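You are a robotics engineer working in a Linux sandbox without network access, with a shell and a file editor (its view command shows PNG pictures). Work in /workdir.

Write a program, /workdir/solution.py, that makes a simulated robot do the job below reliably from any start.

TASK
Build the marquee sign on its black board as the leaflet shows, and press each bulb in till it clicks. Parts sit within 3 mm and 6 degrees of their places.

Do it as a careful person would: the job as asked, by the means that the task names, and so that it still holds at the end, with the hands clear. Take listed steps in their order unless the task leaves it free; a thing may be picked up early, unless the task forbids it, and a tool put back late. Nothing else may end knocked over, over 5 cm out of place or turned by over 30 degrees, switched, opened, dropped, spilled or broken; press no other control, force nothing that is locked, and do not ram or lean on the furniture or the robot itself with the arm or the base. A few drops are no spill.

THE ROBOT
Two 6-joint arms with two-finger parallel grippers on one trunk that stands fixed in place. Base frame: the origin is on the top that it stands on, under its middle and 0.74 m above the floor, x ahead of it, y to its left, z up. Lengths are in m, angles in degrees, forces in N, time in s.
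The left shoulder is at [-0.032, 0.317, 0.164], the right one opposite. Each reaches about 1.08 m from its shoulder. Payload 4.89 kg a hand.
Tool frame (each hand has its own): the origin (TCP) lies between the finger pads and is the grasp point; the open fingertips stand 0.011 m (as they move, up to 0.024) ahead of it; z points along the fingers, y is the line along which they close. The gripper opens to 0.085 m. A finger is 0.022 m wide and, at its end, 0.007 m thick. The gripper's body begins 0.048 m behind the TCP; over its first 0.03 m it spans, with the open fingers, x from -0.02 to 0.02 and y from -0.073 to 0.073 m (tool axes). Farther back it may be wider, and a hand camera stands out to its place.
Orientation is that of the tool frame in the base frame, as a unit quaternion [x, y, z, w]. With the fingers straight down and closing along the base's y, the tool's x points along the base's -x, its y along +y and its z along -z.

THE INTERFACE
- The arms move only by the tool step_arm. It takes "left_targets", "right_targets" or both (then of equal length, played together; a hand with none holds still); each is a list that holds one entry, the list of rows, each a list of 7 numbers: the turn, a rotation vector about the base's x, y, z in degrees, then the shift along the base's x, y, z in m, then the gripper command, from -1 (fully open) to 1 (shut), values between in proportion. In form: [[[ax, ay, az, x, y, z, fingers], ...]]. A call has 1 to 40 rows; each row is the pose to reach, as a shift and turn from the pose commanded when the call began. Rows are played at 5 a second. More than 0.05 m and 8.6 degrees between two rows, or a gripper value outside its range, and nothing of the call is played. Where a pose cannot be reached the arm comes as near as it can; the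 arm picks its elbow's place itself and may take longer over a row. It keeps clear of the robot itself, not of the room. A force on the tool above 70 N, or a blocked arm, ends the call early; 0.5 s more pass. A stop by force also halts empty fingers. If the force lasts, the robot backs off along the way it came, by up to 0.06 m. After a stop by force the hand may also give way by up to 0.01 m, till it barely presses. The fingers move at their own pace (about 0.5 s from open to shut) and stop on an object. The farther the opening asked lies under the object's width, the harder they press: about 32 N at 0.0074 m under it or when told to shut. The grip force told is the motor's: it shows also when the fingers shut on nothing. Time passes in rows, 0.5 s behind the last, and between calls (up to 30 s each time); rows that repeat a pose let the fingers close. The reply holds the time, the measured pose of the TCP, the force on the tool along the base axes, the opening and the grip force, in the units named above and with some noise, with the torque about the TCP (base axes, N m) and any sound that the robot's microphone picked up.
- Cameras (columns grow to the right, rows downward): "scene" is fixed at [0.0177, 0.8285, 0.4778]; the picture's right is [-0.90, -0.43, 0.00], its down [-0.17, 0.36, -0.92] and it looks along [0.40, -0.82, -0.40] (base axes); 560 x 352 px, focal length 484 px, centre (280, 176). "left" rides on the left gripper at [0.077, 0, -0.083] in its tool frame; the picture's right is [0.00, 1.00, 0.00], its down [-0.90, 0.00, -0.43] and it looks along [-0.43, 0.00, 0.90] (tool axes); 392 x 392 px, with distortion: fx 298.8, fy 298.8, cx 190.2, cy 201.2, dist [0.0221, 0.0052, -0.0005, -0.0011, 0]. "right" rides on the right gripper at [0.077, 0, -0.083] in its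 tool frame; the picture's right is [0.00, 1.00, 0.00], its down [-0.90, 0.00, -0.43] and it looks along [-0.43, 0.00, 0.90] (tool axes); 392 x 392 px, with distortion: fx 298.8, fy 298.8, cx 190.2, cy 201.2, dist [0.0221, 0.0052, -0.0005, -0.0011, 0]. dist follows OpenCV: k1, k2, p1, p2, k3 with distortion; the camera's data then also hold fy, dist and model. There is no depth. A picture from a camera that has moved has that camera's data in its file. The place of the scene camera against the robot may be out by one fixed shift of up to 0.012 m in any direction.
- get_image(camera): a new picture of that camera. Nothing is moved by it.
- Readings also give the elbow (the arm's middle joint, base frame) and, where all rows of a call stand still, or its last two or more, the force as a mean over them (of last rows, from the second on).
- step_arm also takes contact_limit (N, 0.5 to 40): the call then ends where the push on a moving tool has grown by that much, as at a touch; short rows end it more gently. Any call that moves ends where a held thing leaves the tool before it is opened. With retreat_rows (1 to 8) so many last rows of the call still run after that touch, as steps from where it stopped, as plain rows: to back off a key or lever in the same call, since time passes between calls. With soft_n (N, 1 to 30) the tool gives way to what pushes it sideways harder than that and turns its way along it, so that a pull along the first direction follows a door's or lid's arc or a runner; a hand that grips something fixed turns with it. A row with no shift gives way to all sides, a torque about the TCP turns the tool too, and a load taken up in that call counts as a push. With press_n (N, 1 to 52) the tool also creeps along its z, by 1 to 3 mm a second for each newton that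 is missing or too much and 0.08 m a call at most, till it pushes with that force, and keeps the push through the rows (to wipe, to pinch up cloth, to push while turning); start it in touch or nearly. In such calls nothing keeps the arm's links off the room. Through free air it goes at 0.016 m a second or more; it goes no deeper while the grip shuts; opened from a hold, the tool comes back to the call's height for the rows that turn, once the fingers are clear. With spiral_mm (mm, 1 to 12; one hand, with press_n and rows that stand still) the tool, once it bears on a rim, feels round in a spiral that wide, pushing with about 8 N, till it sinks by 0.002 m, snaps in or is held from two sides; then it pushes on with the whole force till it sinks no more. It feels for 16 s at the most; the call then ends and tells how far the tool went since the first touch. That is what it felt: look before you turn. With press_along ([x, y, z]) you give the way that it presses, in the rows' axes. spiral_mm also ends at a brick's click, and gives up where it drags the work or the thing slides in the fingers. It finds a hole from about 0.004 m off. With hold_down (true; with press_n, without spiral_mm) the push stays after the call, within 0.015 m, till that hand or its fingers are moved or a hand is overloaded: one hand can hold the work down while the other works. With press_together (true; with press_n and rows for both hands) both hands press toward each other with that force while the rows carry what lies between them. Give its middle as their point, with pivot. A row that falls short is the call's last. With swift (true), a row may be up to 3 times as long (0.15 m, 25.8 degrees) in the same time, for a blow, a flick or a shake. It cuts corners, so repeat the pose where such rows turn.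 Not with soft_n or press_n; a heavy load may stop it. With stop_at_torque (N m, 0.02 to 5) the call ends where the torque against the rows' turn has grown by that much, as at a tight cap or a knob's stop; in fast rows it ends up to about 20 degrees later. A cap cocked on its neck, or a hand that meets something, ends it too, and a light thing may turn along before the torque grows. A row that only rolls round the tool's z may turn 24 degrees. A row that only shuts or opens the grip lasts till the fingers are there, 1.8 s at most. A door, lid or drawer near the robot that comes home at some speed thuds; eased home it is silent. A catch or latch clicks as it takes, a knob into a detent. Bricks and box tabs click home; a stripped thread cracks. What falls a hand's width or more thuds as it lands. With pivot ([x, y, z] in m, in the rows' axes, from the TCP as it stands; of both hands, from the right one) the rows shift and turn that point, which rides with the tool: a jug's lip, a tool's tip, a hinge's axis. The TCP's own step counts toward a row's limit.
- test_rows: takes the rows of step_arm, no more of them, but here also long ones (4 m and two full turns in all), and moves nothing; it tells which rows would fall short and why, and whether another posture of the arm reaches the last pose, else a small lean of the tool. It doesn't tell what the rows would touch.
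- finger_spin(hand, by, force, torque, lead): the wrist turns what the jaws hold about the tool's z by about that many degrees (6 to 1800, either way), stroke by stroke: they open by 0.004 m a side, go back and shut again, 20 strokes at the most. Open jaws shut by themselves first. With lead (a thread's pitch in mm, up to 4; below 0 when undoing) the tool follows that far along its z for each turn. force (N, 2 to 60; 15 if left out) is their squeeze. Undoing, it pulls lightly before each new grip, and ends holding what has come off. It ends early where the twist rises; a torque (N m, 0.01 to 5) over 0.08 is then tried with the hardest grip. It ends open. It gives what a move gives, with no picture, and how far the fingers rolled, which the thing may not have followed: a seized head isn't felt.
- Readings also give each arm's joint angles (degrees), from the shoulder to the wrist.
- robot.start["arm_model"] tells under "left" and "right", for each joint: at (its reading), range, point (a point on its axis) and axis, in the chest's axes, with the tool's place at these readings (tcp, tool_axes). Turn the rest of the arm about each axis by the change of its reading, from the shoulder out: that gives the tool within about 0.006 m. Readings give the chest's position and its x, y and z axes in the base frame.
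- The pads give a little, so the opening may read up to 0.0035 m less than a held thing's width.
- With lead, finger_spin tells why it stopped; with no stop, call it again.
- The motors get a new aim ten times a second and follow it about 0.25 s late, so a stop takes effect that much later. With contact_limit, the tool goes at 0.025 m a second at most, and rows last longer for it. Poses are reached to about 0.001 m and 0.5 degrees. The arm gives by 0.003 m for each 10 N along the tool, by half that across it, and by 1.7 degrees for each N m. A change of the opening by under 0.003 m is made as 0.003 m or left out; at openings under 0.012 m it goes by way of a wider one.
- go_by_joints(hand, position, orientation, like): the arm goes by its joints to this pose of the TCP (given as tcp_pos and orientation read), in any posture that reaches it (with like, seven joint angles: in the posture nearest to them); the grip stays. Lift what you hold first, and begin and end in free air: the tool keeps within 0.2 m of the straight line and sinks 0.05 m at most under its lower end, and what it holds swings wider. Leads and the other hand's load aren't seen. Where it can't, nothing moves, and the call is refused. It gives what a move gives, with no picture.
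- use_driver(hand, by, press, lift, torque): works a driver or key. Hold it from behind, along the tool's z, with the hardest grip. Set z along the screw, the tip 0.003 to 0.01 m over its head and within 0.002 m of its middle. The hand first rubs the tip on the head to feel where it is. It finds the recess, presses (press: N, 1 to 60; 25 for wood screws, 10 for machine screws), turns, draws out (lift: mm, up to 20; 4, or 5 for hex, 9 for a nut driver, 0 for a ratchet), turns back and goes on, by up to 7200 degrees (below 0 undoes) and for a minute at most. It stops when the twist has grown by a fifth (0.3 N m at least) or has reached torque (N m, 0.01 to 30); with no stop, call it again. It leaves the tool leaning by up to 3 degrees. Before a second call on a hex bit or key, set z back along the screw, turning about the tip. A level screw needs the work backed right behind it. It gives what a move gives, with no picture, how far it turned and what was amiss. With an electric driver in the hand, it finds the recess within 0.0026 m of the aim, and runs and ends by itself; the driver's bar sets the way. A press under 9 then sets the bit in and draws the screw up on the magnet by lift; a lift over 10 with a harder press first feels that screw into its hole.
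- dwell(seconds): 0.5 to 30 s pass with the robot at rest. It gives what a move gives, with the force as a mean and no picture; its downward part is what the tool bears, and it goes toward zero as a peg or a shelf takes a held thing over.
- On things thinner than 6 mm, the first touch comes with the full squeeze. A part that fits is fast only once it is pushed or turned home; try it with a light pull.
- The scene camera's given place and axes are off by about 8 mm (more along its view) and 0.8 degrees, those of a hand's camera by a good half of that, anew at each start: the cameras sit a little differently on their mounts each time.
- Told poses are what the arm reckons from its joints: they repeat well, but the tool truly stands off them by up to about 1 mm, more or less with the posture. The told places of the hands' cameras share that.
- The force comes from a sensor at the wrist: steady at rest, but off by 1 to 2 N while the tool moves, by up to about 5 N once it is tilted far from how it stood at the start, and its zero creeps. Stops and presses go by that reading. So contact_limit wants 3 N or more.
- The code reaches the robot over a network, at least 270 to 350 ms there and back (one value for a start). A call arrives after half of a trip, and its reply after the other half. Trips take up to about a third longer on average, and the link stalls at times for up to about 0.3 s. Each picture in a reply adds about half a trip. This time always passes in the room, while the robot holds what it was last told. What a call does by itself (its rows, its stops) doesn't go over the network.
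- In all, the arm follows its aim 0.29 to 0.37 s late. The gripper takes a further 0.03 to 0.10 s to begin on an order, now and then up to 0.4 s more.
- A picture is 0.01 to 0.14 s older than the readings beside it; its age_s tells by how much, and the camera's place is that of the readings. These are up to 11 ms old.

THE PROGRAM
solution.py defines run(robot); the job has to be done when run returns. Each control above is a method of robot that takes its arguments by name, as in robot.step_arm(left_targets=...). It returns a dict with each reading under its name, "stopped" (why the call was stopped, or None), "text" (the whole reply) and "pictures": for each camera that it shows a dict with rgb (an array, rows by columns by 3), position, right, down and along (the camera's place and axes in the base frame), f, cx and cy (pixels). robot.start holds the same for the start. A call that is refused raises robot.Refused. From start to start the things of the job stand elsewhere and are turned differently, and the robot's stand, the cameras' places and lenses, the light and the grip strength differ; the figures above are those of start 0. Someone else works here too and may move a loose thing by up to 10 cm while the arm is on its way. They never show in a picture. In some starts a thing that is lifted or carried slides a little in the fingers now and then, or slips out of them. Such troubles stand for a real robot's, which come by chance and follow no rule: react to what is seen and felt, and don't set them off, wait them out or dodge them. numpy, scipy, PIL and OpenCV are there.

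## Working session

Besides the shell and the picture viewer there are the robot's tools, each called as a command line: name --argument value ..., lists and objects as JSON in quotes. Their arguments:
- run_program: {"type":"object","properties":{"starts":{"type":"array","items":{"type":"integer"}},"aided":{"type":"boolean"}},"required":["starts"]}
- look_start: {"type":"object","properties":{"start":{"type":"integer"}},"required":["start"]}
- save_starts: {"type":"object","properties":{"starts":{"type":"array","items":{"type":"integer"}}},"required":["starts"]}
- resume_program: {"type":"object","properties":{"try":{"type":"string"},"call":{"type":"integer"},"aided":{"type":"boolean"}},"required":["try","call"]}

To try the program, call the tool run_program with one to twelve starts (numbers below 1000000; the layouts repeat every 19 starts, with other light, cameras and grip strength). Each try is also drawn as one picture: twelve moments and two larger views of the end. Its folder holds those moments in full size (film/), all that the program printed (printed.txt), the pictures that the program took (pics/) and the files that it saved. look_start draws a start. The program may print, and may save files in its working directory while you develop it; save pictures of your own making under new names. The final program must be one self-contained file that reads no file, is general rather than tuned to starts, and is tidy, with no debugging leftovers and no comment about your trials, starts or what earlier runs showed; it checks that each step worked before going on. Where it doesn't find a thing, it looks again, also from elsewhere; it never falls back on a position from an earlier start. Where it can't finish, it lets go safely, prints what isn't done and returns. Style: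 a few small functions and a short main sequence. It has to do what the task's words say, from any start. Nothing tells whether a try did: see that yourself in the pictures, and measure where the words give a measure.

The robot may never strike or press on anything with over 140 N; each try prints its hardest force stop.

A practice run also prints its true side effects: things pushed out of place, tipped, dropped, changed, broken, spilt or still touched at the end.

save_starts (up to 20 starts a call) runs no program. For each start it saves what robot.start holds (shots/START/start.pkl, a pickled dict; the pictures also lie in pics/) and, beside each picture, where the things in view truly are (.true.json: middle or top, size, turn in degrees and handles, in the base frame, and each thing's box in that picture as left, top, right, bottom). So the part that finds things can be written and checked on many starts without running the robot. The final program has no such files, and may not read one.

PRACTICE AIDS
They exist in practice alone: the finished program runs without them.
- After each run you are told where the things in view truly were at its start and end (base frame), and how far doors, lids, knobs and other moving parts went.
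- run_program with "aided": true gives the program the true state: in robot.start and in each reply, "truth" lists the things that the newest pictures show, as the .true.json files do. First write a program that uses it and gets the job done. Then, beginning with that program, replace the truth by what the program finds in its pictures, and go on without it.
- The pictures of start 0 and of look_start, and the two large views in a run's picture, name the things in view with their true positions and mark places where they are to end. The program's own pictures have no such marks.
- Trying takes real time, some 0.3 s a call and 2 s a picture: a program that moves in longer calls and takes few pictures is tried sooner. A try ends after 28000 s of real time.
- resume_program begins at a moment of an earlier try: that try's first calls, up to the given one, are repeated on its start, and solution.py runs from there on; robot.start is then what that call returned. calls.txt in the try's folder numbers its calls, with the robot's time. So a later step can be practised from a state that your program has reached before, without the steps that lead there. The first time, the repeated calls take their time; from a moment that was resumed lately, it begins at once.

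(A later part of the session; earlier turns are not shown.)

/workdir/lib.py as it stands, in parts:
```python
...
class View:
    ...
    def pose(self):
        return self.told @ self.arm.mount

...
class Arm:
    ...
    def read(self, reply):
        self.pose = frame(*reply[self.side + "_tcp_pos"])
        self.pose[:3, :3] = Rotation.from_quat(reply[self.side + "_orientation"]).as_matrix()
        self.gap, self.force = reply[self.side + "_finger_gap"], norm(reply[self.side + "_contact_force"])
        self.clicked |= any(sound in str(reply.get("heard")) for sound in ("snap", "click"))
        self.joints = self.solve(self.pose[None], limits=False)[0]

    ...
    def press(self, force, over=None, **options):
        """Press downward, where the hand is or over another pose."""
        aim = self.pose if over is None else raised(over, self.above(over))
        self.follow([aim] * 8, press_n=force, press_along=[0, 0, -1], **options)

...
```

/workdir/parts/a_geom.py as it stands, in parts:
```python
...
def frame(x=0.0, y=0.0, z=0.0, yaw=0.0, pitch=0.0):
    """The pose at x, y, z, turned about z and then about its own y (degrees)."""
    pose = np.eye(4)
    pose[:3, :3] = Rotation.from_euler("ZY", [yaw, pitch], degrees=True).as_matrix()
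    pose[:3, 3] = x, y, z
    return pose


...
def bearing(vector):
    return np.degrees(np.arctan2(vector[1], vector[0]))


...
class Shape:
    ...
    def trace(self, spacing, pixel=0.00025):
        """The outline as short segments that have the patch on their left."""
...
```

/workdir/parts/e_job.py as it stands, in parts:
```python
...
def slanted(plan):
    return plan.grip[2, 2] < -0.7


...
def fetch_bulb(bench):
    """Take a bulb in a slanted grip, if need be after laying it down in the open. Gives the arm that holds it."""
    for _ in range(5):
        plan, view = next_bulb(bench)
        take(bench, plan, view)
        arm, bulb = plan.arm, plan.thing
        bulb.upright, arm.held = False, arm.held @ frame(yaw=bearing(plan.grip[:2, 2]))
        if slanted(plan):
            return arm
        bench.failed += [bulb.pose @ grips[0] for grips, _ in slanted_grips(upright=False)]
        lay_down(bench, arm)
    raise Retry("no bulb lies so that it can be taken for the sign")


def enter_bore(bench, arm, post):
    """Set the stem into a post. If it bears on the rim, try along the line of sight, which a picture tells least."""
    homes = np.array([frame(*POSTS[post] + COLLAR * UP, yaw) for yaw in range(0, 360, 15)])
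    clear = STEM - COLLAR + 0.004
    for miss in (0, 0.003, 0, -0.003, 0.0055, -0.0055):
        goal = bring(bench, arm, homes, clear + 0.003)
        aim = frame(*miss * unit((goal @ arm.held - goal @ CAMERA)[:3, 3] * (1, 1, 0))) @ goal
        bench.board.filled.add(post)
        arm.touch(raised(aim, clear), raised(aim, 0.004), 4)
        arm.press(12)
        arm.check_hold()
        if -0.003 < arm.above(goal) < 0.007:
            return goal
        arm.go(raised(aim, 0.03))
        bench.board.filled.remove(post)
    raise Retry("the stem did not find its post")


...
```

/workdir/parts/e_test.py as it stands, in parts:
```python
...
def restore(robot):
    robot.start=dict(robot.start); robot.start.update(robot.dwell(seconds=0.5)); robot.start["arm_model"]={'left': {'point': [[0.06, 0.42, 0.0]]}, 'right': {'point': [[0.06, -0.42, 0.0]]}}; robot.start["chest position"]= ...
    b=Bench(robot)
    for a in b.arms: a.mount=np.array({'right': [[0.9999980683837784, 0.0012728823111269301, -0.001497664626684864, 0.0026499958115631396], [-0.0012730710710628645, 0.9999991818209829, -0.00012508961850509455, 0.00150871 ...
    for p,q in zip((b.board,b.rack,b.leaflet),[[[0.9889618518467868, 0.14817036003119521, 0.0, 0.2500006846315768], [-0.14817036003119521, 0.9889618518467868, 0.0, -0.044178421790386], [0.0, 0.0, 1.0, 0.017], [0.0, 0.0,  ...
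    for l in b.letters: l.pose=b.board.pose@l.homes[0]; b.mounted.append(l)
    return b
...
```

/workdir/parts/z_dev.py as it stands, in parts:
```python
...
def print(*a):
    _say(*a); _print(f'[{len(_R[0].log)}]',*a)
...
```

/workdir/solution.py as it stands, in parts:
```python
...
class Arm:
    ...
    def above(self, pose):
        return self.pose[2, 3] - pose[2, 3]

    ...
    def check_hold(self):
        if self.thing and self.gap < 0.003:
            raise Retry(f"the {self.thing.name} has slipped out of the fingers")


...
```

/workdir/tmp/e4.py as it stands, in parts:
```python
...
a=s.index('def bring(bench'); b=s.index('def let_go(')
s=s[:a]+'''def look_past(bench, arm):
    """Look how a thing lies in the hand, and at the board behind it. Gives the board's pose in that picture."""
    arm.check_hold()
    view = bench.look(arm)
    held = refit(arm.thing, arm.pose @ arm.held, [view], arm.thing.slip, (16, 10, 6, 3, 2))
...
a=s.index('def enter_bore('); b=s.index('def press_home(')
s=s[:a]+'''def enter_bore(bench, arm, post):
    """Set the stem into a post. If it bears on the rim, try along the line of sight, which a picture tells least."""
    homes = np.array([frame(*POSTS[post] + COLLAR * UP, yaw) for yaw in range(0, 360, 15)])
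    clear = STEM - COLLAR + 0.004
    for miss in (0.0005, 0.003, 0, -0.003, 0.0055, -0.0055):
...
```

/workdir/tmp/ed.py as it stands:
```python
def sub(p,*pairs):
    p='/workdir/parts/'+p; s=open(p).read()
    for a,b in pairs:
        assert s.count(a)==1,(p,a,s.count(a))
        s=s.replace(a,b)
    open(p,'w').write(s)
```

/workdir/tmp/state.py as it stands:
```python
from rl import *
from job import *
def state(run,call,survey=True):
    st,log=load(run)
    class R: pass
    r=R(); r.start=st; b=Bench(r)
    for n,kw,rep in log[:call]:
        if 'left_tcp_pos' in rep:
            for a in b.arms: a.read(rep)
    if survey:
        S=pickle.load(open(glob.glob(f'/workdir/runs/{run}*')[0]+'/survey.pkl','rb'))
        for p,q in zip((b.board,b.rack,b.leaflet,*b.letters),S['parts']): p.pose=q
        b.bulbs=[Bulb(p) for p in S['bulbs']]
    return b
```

```bash
cd /workdir/runs; python3 - <<'E'
import glob,re,numpy as np
ok=[];bad=[]
for f in sorted(glob.glob('02[3489]*/trace.txt')):
    L=open(f).read().split('\n')
    for i,l in enumerate(L):
        m=re.search(r'press 12  from (\S+) to (\S+) lateral',l)
        if m:
            nxt=' '.join(L[i+1:i+3])
            good='press 19' in nxt or 'let_go' in L[i+1]
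            (ok if good else bad).append((float(m[1]),float(m[2]),f[:13],l[:100]))
ok=np.array([o[:2] for o in ok])
print(len(ok),np.percentile(ok[:,1],[0,1,10,50,90,99,100]).round(1),np.percentile(ok[:,0],[0,1,10,50,90,99,100]).round(1))
for b in bad: print(b[2],b[3])
E
grep -n "from .* to 7\.[24]" -B6 -A14 029_start172/trace.txt | cut -c1-160 | head -70
```

```text
537 [-0.7 -0.1  3.5  4.1  4.9  6.   6.7] [ 6.6  6.9  7.7  9.2 10.6 11.5 12. ]
023_start131/ [296]    press 12  from 11.6 to 11.4 lateral [-0.6  0.4] gap 0.0252 clicked False
023_start134/ [204]    press 12  from 10.1 to 10.0 lateral [-0.4  0.8] gap 0.0248 clicked False
023_start134/ [304]    press 12  from 10.5 to 10.4 lateral [-0.1  0. ] gap 0.0251 clicked False
023_start135/ [193]    press 12  from 10.7 to 10.6 lateral [-0.3  0.2] gap 0.0252 clicked False
023_start135/ [260]    press 12  from 11.7 to 11.7 lateral [0.2 0. ] gap 0.0252 clicked False
023_start135/ [357]    press 12  from 16.3 to 16.2 lateral [0.8 0.2] gap 0.0252 clicked False
023_start135/ [364]    press 12  from 15.5 to 15.1 lateral [4.  1.2] gap 0.0252 clicked False
023_start135/ [371]    press 12  from 16.2 to 12.1 lateral [1.  0.8] gap 0.0252 clicked False
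023_start135/ [380]    press 12  from 12.2 to 12.0 lateral [-3.  -0.8] gap 0.0252 clicked False
023_start135/ [387]    press 12  from 8.7 to 7.2 lateral [5.8 2.8] gap 0.0252 clicked False
023_start135/ [394]    press 12  from 12.3 to 12.2 lateral [-5.3 -2.4] gap 0.0252 clicked False
024_start140/ [105]    press 12  from 11.9 to 11.5 lateral [-0.5  1. ] gap 0.0247 clicked False
024_start140/ [112]    press 12  from 12.3 to 11.9 lateral [ 1.9 -0.6] gap 0.0247 clicked False
024_start140/ [246]    press 12  from 10.6 to 7.0 lateral [ 0.7 -0.3] gap 0.0252 clicked False
024_start141/ [213]    press 12  from 11.3 to 11.2 lateral [ 0.2 -0.4] gap 0.0253 clicked False
024_start141/ [220]    press 12  from 11.8 to 11.7 lateral [-0.3  2.5] gap 0.0253 clicked False
024_start141/ [227]    press 12  from 11.8 to 11.5 lateral [ 0.5 -0.2] gap 0.0253 clicked False
024_start146/ [180]    press 12  from 10.9 to 10.8 lateral [0.1 0.5] gap 0.0248 clicked False
024_start146/ [356]    press 12  from 11.6 to 11.4 lateral [0.7 0.4] gap 0.0252 clicked False
024_start153/ [231]    press 12  from 11.3 to 11.3 lateral [-0.1 -0.1] gap 0.0252 clicked False
024_start153/ [266]    press 12  from 11.6 to 11.4 lateral [-0.3  0.2] gap 0.0252 clicked False
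028_start151/ [120]    press 12  from 12.3 to 12.2 lateral [-0.1  0.3] gap 0.0248 clicked False
028_start151/ [160]    press 12  from 11.7 to 11.6 lateral [-0.4  0.5] gap 0.0248 clicked False
028_start156/ [166]    press 12  from 11.8 to 11.6 lateral [-0.4 -0.5] gap 0.0244 clicked False
028_start157/ [129]    press 12  from 11.8 to 11.6 lateral [ 0.3 -0. ] gap 0.0253 clicked False
029_start161/ [182]    press 12  from 11.3 to 11.1 lateral [0.1 0.1] gap 0.0252 clicked False
029_start163/ [208]    press 12  from 11.8 to 11.4 lateral [0.  0.7] gap 0.0252 clicked False
029_start163/ [346]    press 12  from 10.8 to 10.3 lateral [1.4 0.8] gap 0.0252 clicked False
029_start169/ [272]    press 12  from 11.5 to 10.9 lateral [0.4 1.1] gap 0.0252 clicked False
029_start171/ [180]    press 12  from 11.7 to 11.4 lateral [-0.   0.3] gap 0.0253 clicked False
029_start172/ [194]    press 12  from 10.9 to 10.7 lateral [0.7 0.7] gap 0.0253 clicked False
029_start172/ [221]    press 12  from 11.1 to 11.0 lateral [ 0.4 -0.7] gap 0.0253 clicked False
029_start172/ [257]    press 12  from 10.8 to 7.2 lateral [-0.6  0.8] gap 0.0253 clicked False
029_start172/ [264]    press 12  from 11.6 to 11.4 lateral [ 0.3 -1.9] gap 0.0253 clicked False
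029_start172/ [271]    press 12  from 11.0 to 10.7 lateral [-0.1  1.2] gap 0.0253 clicked False
029_start172/ [278]    press 12  from 9.9 to 7.4 lateral [0.1 3.3] gap 0.0253 clicked False
029_start172/ [285]    press 12  from 11.8 to 11.6 lateral [ 0.5 -4.8] gap 0.0253 clicked False
029_start172/ [294]    press 12  from 11.8 to 11.7 lateral [1.  5.4] gap 0.0253 clicked False
029_start172/ [349]    press 12  from 11.3 to 11.3 lateral [-0.2  0.1] gap 0.0253 clicked False
154-[245] take bulb right ease 0.0046 w 0.0256 sp 0.012 at [ 0.4124 -0.3078  0.0301] [-91.8  82.    0. ] known 5
155-[248]    take bulb share 0.90 n 73 moved [-0.6 -0.3 -0.2] [-0.3  0.   0.1]
156-[253]    look_past bulb share 0.88 n 56 moved [ 0.7  0.1 -1.6] [ 0.1 -2.7  0. ]
157-[253]    look_past board share 0.88 n 217 moved [ 1.3 -0.2 -0.1] [ 0.  0. -0.]
158-[255]    look_past bulb share 0.65 n 55 moved [0.  0.1 0.3] [-0.3  2.5 -0. ]
159-[255]    look_past board share 0.84 n 144 moved [-0.1  0.2  0.1] [ 0.1 -0.   0. ]
160:[257]    press 12  from 10.8 to 7.2 lateral [-0.6  0.8] gap 0.0253 clicked False
161-[260]    look_past bulb share 0.79 n 55 moved [ 0.2  0.  -0. ] [ 0.1 -2.5 -0. ]
162-[260]    look_past board share 0.89 n 221 moved [ 0.2 -0.3 -0.2] [ 0.  0. -0.]
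163-[262]    look_past bulb share 0.58 n 56 moved [-0.   0.2 -0.2] [-0.   0.7 -0. ]
164-[262]    look_past board share 0.84 n 143 moved [-0.1  0.2 -0.4] [ 0. -0. -0.]
165-[264]    press 12  from 11.6 to 11.4 lateral [ 0.3 -1.9] gap 0.0253 clicked False
166-[267]    look_past bulb share 0.79 n 56 moved [-0.   0.1  0.1] [-0.1 -0.4 -0. ]
167-[267]    look_past board share 0.88 n 221 moved [-0.1  0.  -0.1] [ 0.1  0.  -0. ]
168-[269]    look_past bulb share 0.61 n 56 moved [0.  0.1 0. ] [-0.   0.3  0. ]
169-[269]    look_past board share 0.83 n 142 moved [ 0.  -0.2 -0.3] [ 0.  0. -0.]
170-[271]    press 12  from 11.0 to 10.7 lateral [-0.1  1.2] gap 0.0253 clicked False
171-[274]    look_past bulb share 0.78 n 56 moved [0.  0.  0.4] [-0.1 -0.3 -0. ]
172-[274]    look_past board share 0.89 n 220 moved [ 0.  -0.  -0.2] [ 0. -0.  0.]
173-[276]    look_past bulb share 0.68 n 55 moved [-0.   0.1 -0.1] [-0.   0.5 -0. ]
174-[276]    look_past board share 0.84 n 146 moved [ 0.1  0.1 -0.3] [ 0.  0. -0.]
175:[278]    press 12  from 9.9 to 7.4 lateral [0.1 3.3] gap 0.0253 clicked False
176-[281]    look_past bulb share 0.78 n 56 moved [-0.1  0.   0.1] [-0.1 -0.3 -0. ]
177-[281]    look_past board share 0.88 n 220 moved [-0.2  0.2 -0.2] [0.1 0.  0. ]
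178-[283]    look_past bulb share 0.69 n 55 moved [ 0.2  0.2 -0. ] [ 0.   0.1 -0. ]
179-[283]    look_past board share 0.84 n 146 moved [ 0.2 -0.  -0.3] [0. 0. 0.]
180-[285]    press 12  from 11.8 to 11.6 lateral [ 0.5 -4.8] gap 0.0253 clicked False
181-[288]    look_past bulb share 0.86 n 57 moved [-0.4  0.1  0.2] [-7.2 -1.  -1.2]
182-[288]    look_past board share 0.88 n 224 moved [-0.3 -0.2 -0.2] [ 0.  0. -0.]
183-[290]    look_past bulb share 0.79 n 57 moved [ 0.3 -0.   0. ] [0.1 0.8 0. ]
184-[290]    look_past board share 0.91 n 188 moved [ 0.3 -0.  -0.2] [ 0.1 -0.   0.1]
185-[292]    look_past bulb share 0.86 n 58 moved [ 0.3  0.  -0.1] [0.2 1.  0. ]
186-[292]    look_past board share 0.99 n 135 moved [ 0.2  0.1 -0.3] [ 0.1  0.  -0. ]
187-[294]    press 12  from 11.8 to 11.7 lateral [1.  5.4] gap 0.0253 clicked False
188-[295] Trouble: the stem did not find its post.
189-[295] recover 
```

```bash
cd /workdir/tmp; cat mktest.py; cat ../build.sh; sed -n 189,215p ../runs/029_start172/trace.txt | cut -c1-170; sed -n 254,260p ../runs/029_start172/calls.txt | cut -c1-200; tail -30 ../parts/e_test.py
```

```text
import sys; sys.path.insert(0,'/workdir/tmp')
from state import *
run,body=sys.argv[1],sys.argv[2]
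st,log=load(run); d=glob.glob(f'/workdir/runs/{run}*')[0]
F=pickle.load(open(d+'/fits.pkl','rb')); S=pickle.load(open(d+'/survey.pkl','rb'))
mounts={f[2]:f[3].tolist() for f in F if f[1]=='cal'}
model={s:{'point':[list(map(float,st['arm_model'][s]['point'][0]))]} for s in('left','right')}
pre=f'''

def restore(robot):
    robot.start=dict(robot.start); robot.start.update(robot.dwell(seconds=0.5)); robot.start["arm_model"]={model}; robot.start["chest position"]={list(map(float,st['chest position']))}
    b=Bench(robot)
    for a in b.arms: a.mount=np.array({mounts}[a.side]); a.opening=a.gap if a.gap>0.003 else 0.0
    for p,q in zip((b.board,b.rack,b.leaflet),{[p.tolist() for p in S['parts'][:3]]}): p.pose=np.array(q)
    for l in b.letters: l.pose=b.board.pose@l.homes[0]; b.mounted.append(l)
    return b
'''
job=open('/workdir/parts/e_job.py').read()
open('/workdir/parts/e_test.py','w').write(job+pre+open(body).read())
#!/bin/bash
cd /workdir
cat parts/a_geom.py parts/b_vision.py parts/c_arm.py parts/d_bench.py > lib.py
cat lib.py parts/${1:-e_job.py} parts/z_dev.py > solution.py
python3 -c "import ast;ast.parse(open('solution.py').read())" && wc -l solution.py
cat lib.py parts/e_job.py > tmp/job.py
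[295] recover 
[296] lay_down right
[298] let_go [ 0.4118 -0.3632  0.0296] [-119.    82.3    0.8] gap 0.0253
[302]    track board share 0.97 n 356 moved [ 0.5 -0.4  0.4] [ 0. -0.  0.]
[304]    track rack share 0.99 n 206 moved [-0.2 -0.2 -0.2] [-0.  -0.   0.1]
[304] set_bulb 8
[306]    track rack share 0.99 n 133 moved [-0.5 -0.4 -0.6] [-0. -0. -0.]
[306] take bulb right ease 0.0047 w 0.0256 sp 0.012 at [ 0.4126 -0.3647  0.0302] [-119.9   82.     0. ] known 5
[308]    take bulb share 0.85 n 73 moved [-0.3 -0.2 -0.2] [-0.3  0.1 -0.2]
[313]    look_past bulb share 0.93 n 55 moved [ 0.3  0.  -1.3] [-0.2 -0.5  0. ]
[313]    look_past board share 0.84 n 173 moved [-0.7  0.5 -0.3] [ 0.1  0.  -0.1]
[315]    look_past bulb share 0.76 n 55 moved [0.  0.  0.1] [-0.4 -1.2 -0. ]
[315]    look_past board share 0.86 n 136 moved [-0.1  0.2 -0.3] [0.1 0.  0. ]
[317]    press 12  from 10.8 to 5.1 lateral [0.6 0.5] gap 0.0253 clicked False
[318]    press 19  from 5.1 to 4.3 lateral [0.8 0.5] gap 0.0253 clicked False
[319]    press 23  from 4.3 to 3.7 lateral [0.4 0.4] gap 0.0253 clicked False
[320]    stop:  | heard snap
[320]    press 21  from 3.7 to -0.6 lateral [-0.3 -1.1] gap 0.0253 clicked True
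[320] let_go [ 0.2195 -0.0975  0.054 ] [-100.8   -0.1    0.1] gap 0.0253
[322] set_bulb 9
[324]    track rack share 1.00 n 70 moved [-0.5 -0.2  0. ] [-0.  0. -0.]
[324] take bulb right ease 0.0056 w 0.0430 sp 0.012 at [ 0.4836 -0.4117  0.0121] [77.8 82.  -0. ] known 4
[326]    take bulb share 0.82 n 71 moved [ 0.1 -0.1 -0. ] [ 0.1 -0.  -0.1]
[329] lay_down right
[332] let_go [ 0.4104 -0.3642  0.0301] [-119.8   82.1   -0.2] gap 0.0424
[336]    track rack share 1.00 n 151 moved [ 0.7  0.1 -0.8] [ 0. -0.  0.]
[336] take bulb right ease 0.0047 w 0.0256 sp 0.012 at [ 0.412  -0.366   0.0301] [-118.9   82.     0. ] known 4
254 692.5 s step_arm
255 692.9 s get_image
256 695.4 s step_arm
257 698.2 s step_arm
258 699.7 s step_arm
259 701.7 s step_arm
260 702.1 s get_image
        for letter in bench.letters:
            attempt(bench, set_letter, letter, recover)
        for post in range(len(POSTS)):
            attempt(bench, set_bulb, post, recover)
        print("The sign is built.")
    except GiveUp as trouble:
        letters, bulbs = len(bench.letters) - len(bench.mounted), len(POSTS) - len(bench.board.filled)
        print(f"Not done, as {trouble}: {letters} letters and {bulbs} bulbs are left.")
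    withdraw(bench)


def restore(robot):
    robot.start=dict(robot.start); robot.start.update(robot.dwell(seconds=0.5)); robot.start["arm_model"]={'left': {'point': [[0.06, 0.42, 0.0]]}, 'right': {'point': [[0.06, -0.42, 0.0]]}}; robot.start["chest position"]=[-0.0, -0.0, 0.1639]
    b=Bench(robot)
    for a in b.arms: a.mount=np.array({'right': [[0.9999980683837784, 0.0012728823111269301, -0.001497664626684864, 0.0026499958115631396], [-0.0012730710710628645, 0.9999991818209829, -0.00012508961850509455, 0.0015087158604006488], [0.001497504176964391, 0.00012699601039034496, 0.9999988706759889, -0.0028222583565438338], [0.0, 0.0, 0.0, 1.0]], 'left': [[0.999990800982508, 0.004271856299935276, 0.0003862565395869138, 0.001212675339437083], [-0.004271003802574722, 0.9999884995040836, -0.00218160172566059, -0.0015450280661236855], [-0.0003955715865208705, 0.0021799319539188107, 0.9999975457068861, -0.005250572675607131], [0.0, 0.0, 0.0, 1.0]]}[a.side]); a.opening=a.gap if a.gap>0.003 else 0.0
    for p,q in zip((b.board,b.rack,b.leaflet),[[[0.9889618518467868, 0.14817036003119521, 0.0, 0.2500006846315768], [-0.14817036003119521, 0.9889618518467868, 0.0, -0.044178421790386], [0.0, 0.0, 1.0, 0.017], [0.0, 0.0, 0.0, 1.0]], [[0.9999763620629187, -0.006875704721021245, 0.0, 0.3510057563279341], [0.006875704721021245, 0.9999763620629187, 0.0, -0.3342331510715195], [0.0, 0.0, 1.0, 0.018], [0.0, 0.0, 0.0, 1.0]], [[0.9986295347545738, -0.052335956242943835, 0.0, 0.5090000000000006], [0.052335956242943835, 0.9986295347545738, 0.0, -0.056999999999999384], [0.0, 0.0, 0.9999999999999999, 0.041], [0.0, 0.0, 0.0, 1.0]]]): p.pose=np.array(q)
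    for l in b.letters: l.pose=b.board.pose@l.homes[0]; b.mounted.append(l)
    return b
def run(robot):
    b=restore(robot); b.board.filled=set(range(11)); b.active=b.arms[1]
    v=b.look_at(np.array([0.252,-0.44,0.012]),0.22); b.track(b.rack,v); b.spot_bulbs(v)
    u=b.bulbs[0]; print(u.pose[:3,3],bearing(u.pose[:2,2]))
    global feel_globe
    f=feel_globe
    feel_globe=lambda b,u,*k: f(b,u,*k[-1:])
    e=Bench.effort; Bench.effort=lambda s,a,t: e(s,a,t)+(30 if a.side=='left' else 0)
    roll_out(b,u); feel_globe=f; Bench.effort=e
    v=b.look_at(np.array([0.252,-0.44,0.012]),0.22); b.spot_bulbs(v)
    u=b.bulbs[0]; print(u.pose[:3,3],bearing(u.pose[:2,2]))
    attempt(b,set_bulb,11,recover); withdraw(b)
```

```bash
cd /workdir/tmp; python3 - <<'E'
from ed import sub
sub('e_job.py',("return plan.grip[2, 2] < -0.7","return plan.grip[2, 2] < -0.8"),
("""        bulb.upright, arm.held = False, arm.held @ frame(yaw=bearing(plan.grip[:2, 2]))
        if slanted(plan):
            return arm
""","""        if slanted(plan):
            bulb.upright, arm.held = False, arm.held @ frame(yaw=bearing(plan.grip[:2, 2]))
            return arm
"""))
E
cat > body.py <<'E'
def run(robot):
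    b=restore(robot); a=b.arms[1]; a.opening=0.0
    z0=a.pose[2,3]-0.0072; p0=a.pose.copy()
    def rep(t):
        r=robot.dwell(seconds=0.5); print(t,round((a.pose[2,3]-z0)*1000,1),((a.pose-p0)[:2,3]*1000).round(1),r['right_contact_force'],r['right_moment'],a.clicked)
    rep('start')
    goal=p0
    a.press(12,soft_n=2); rep('soft')
    a.press(19); rep('19')
    a.press(23); rep('23')
E
cd /workdir; ./build.sh; cd tmp; python3 mktest.py 029_start172 body.py; cd ..; ./build.sh e_test.py
```

```text
1450 solution.py
1469 solution.py
```

resume_program --try "029_start172" --call 257

```text
start 172: the program ran to its end; ended at 715 s after 8 calls; force stops 0; side effects: marquee bulb5 is still touched; picture: runs/030_start172/film.png
truly, at the start (base frame, m): marquee board middle [0.233, -0.022, 0.019], turned -101.0 degrees; marquee letter middle [0.434, 0.153, 0.017], turned 179.0 degrees; marquee letter middle [0.221, 0.281, 0.021], turned -159.0 degrees; marquee letter middle [0.482, 0.423, 0.018], turned 61.0 degrees; globe bulb middle [0.559, -0.279, 0.011], turned 154.0 degrees; globe bulb middle [0.264, -0.392, 0.027], turned -90.0 degrees; globe bulb middle [0.448, -0.215, 0.011], turned -169.0 degrees; globe bulb middle [0.506, -0.35, 0.011], turned 157.0 degrees; globe bulb middle [0.322, -0.392, 0.027], turned -90.0 degrees; globe bulb middle [0.38, -0.276, 0.027], turned -90.0 degrees; globe bulb middle [0.38, -0.334, 0.027], turned -90.0 degrees; globe bulb middle [0.38, -0.392, 0.027], turned -90.0 degrees; globe bulb middle [0.438, -0.276, 0.027], turned -90.0 degrees; globe bulb middle [0.321, -0.276, 0.027], turned 26.0 degrees; globe bulb middle [0.48, -0.419, 0.011], turned 168.0 degrees; marquee leaflet middle [0.62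, 0.006, 0.133], turned -91.0 degrees
truly, at the end (base frame, m): marquee board middle [0.233, -0.022, 0.019], turned -101.0 degrees; marquee letter middle [0.255, 0.087, 0.026], turned -101.0 degrees; marquee letter middle [0.233, -0.022, 0.026], turned 78.0 degrees; marquee letter middle [0.212, -0.13, 0.026], turned 79.0 degrees; globe bulb middle [0.559, -0.279, 0.011], turned 154.0 degrees; globe bulb middle [0.307, 0.11, 0.046], turned -3.0 degrees; globe bulb middle [0.227, -0.055, 0.046], turned 139.0 degrees; globe bulb middle [0.218, -0.095, 0.052], turned -99.0 degrees; globe bulb middle [0.281, -0.031, 0.046], turned -28.0 degrees; globe bulb middle [0.186, -0.012, 0.046], turned -16.0 degrees; globe bulb middle [0.24, 0.011, 0.046], turned 44.0 degrees; globe bulb middle [0.48, -0.419, 0.011], turned 168.0 degrees; marquee fittings board middle [0.351, -0.334, 0.009], turned -90.0 degrees; marquee parts board middle [0.35, 0.303, 0.006], turned -90.0 degrees; marquee leaflet middle [0.62, 0.006, 0.133], turned -91.0 degrees
[2] start 7.2 [0. 0.] [-4.8, -1.5, 6.4] [-0.05, -0.34, 0.25] False
[4] soft 5.7 [0.  0.2] [-4.4, 0.7, 10.1] [0.0, -0.25, 0.19] False
[6] 19 5.2 [0.  0.3] [-5.4, -0.7, 17.9] [-0.14, -0.23, 0.19] False
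[8] 23 4.8 [-0.1  0.2] [-6.1, -1.5, 22.0] [-0.21, -0.28, 0.23] False
cpu 1 calls 8 pics 0
```

```bash
cd /workdir/tmp; python3 - <<'E'
from ed import sub
sub('e_job.py',("""        arm.press(12)
        arm.check_hold()
        if -0.003""","""        arm.press(12)
        if 0.006 < arm.above(goal) < 0.009:       # wedged in the bore's mouth
            arm.press(12, soft_n=2)
        arm.check_hold()
        if -0.003"""))
E
cd ..; ./build.sh; grep -n "_DROPS=\|_BUMPS=" solution.py
```

```text
1452 solution.py
1426:_DROPS={}
1428:_BUMPS=()
```

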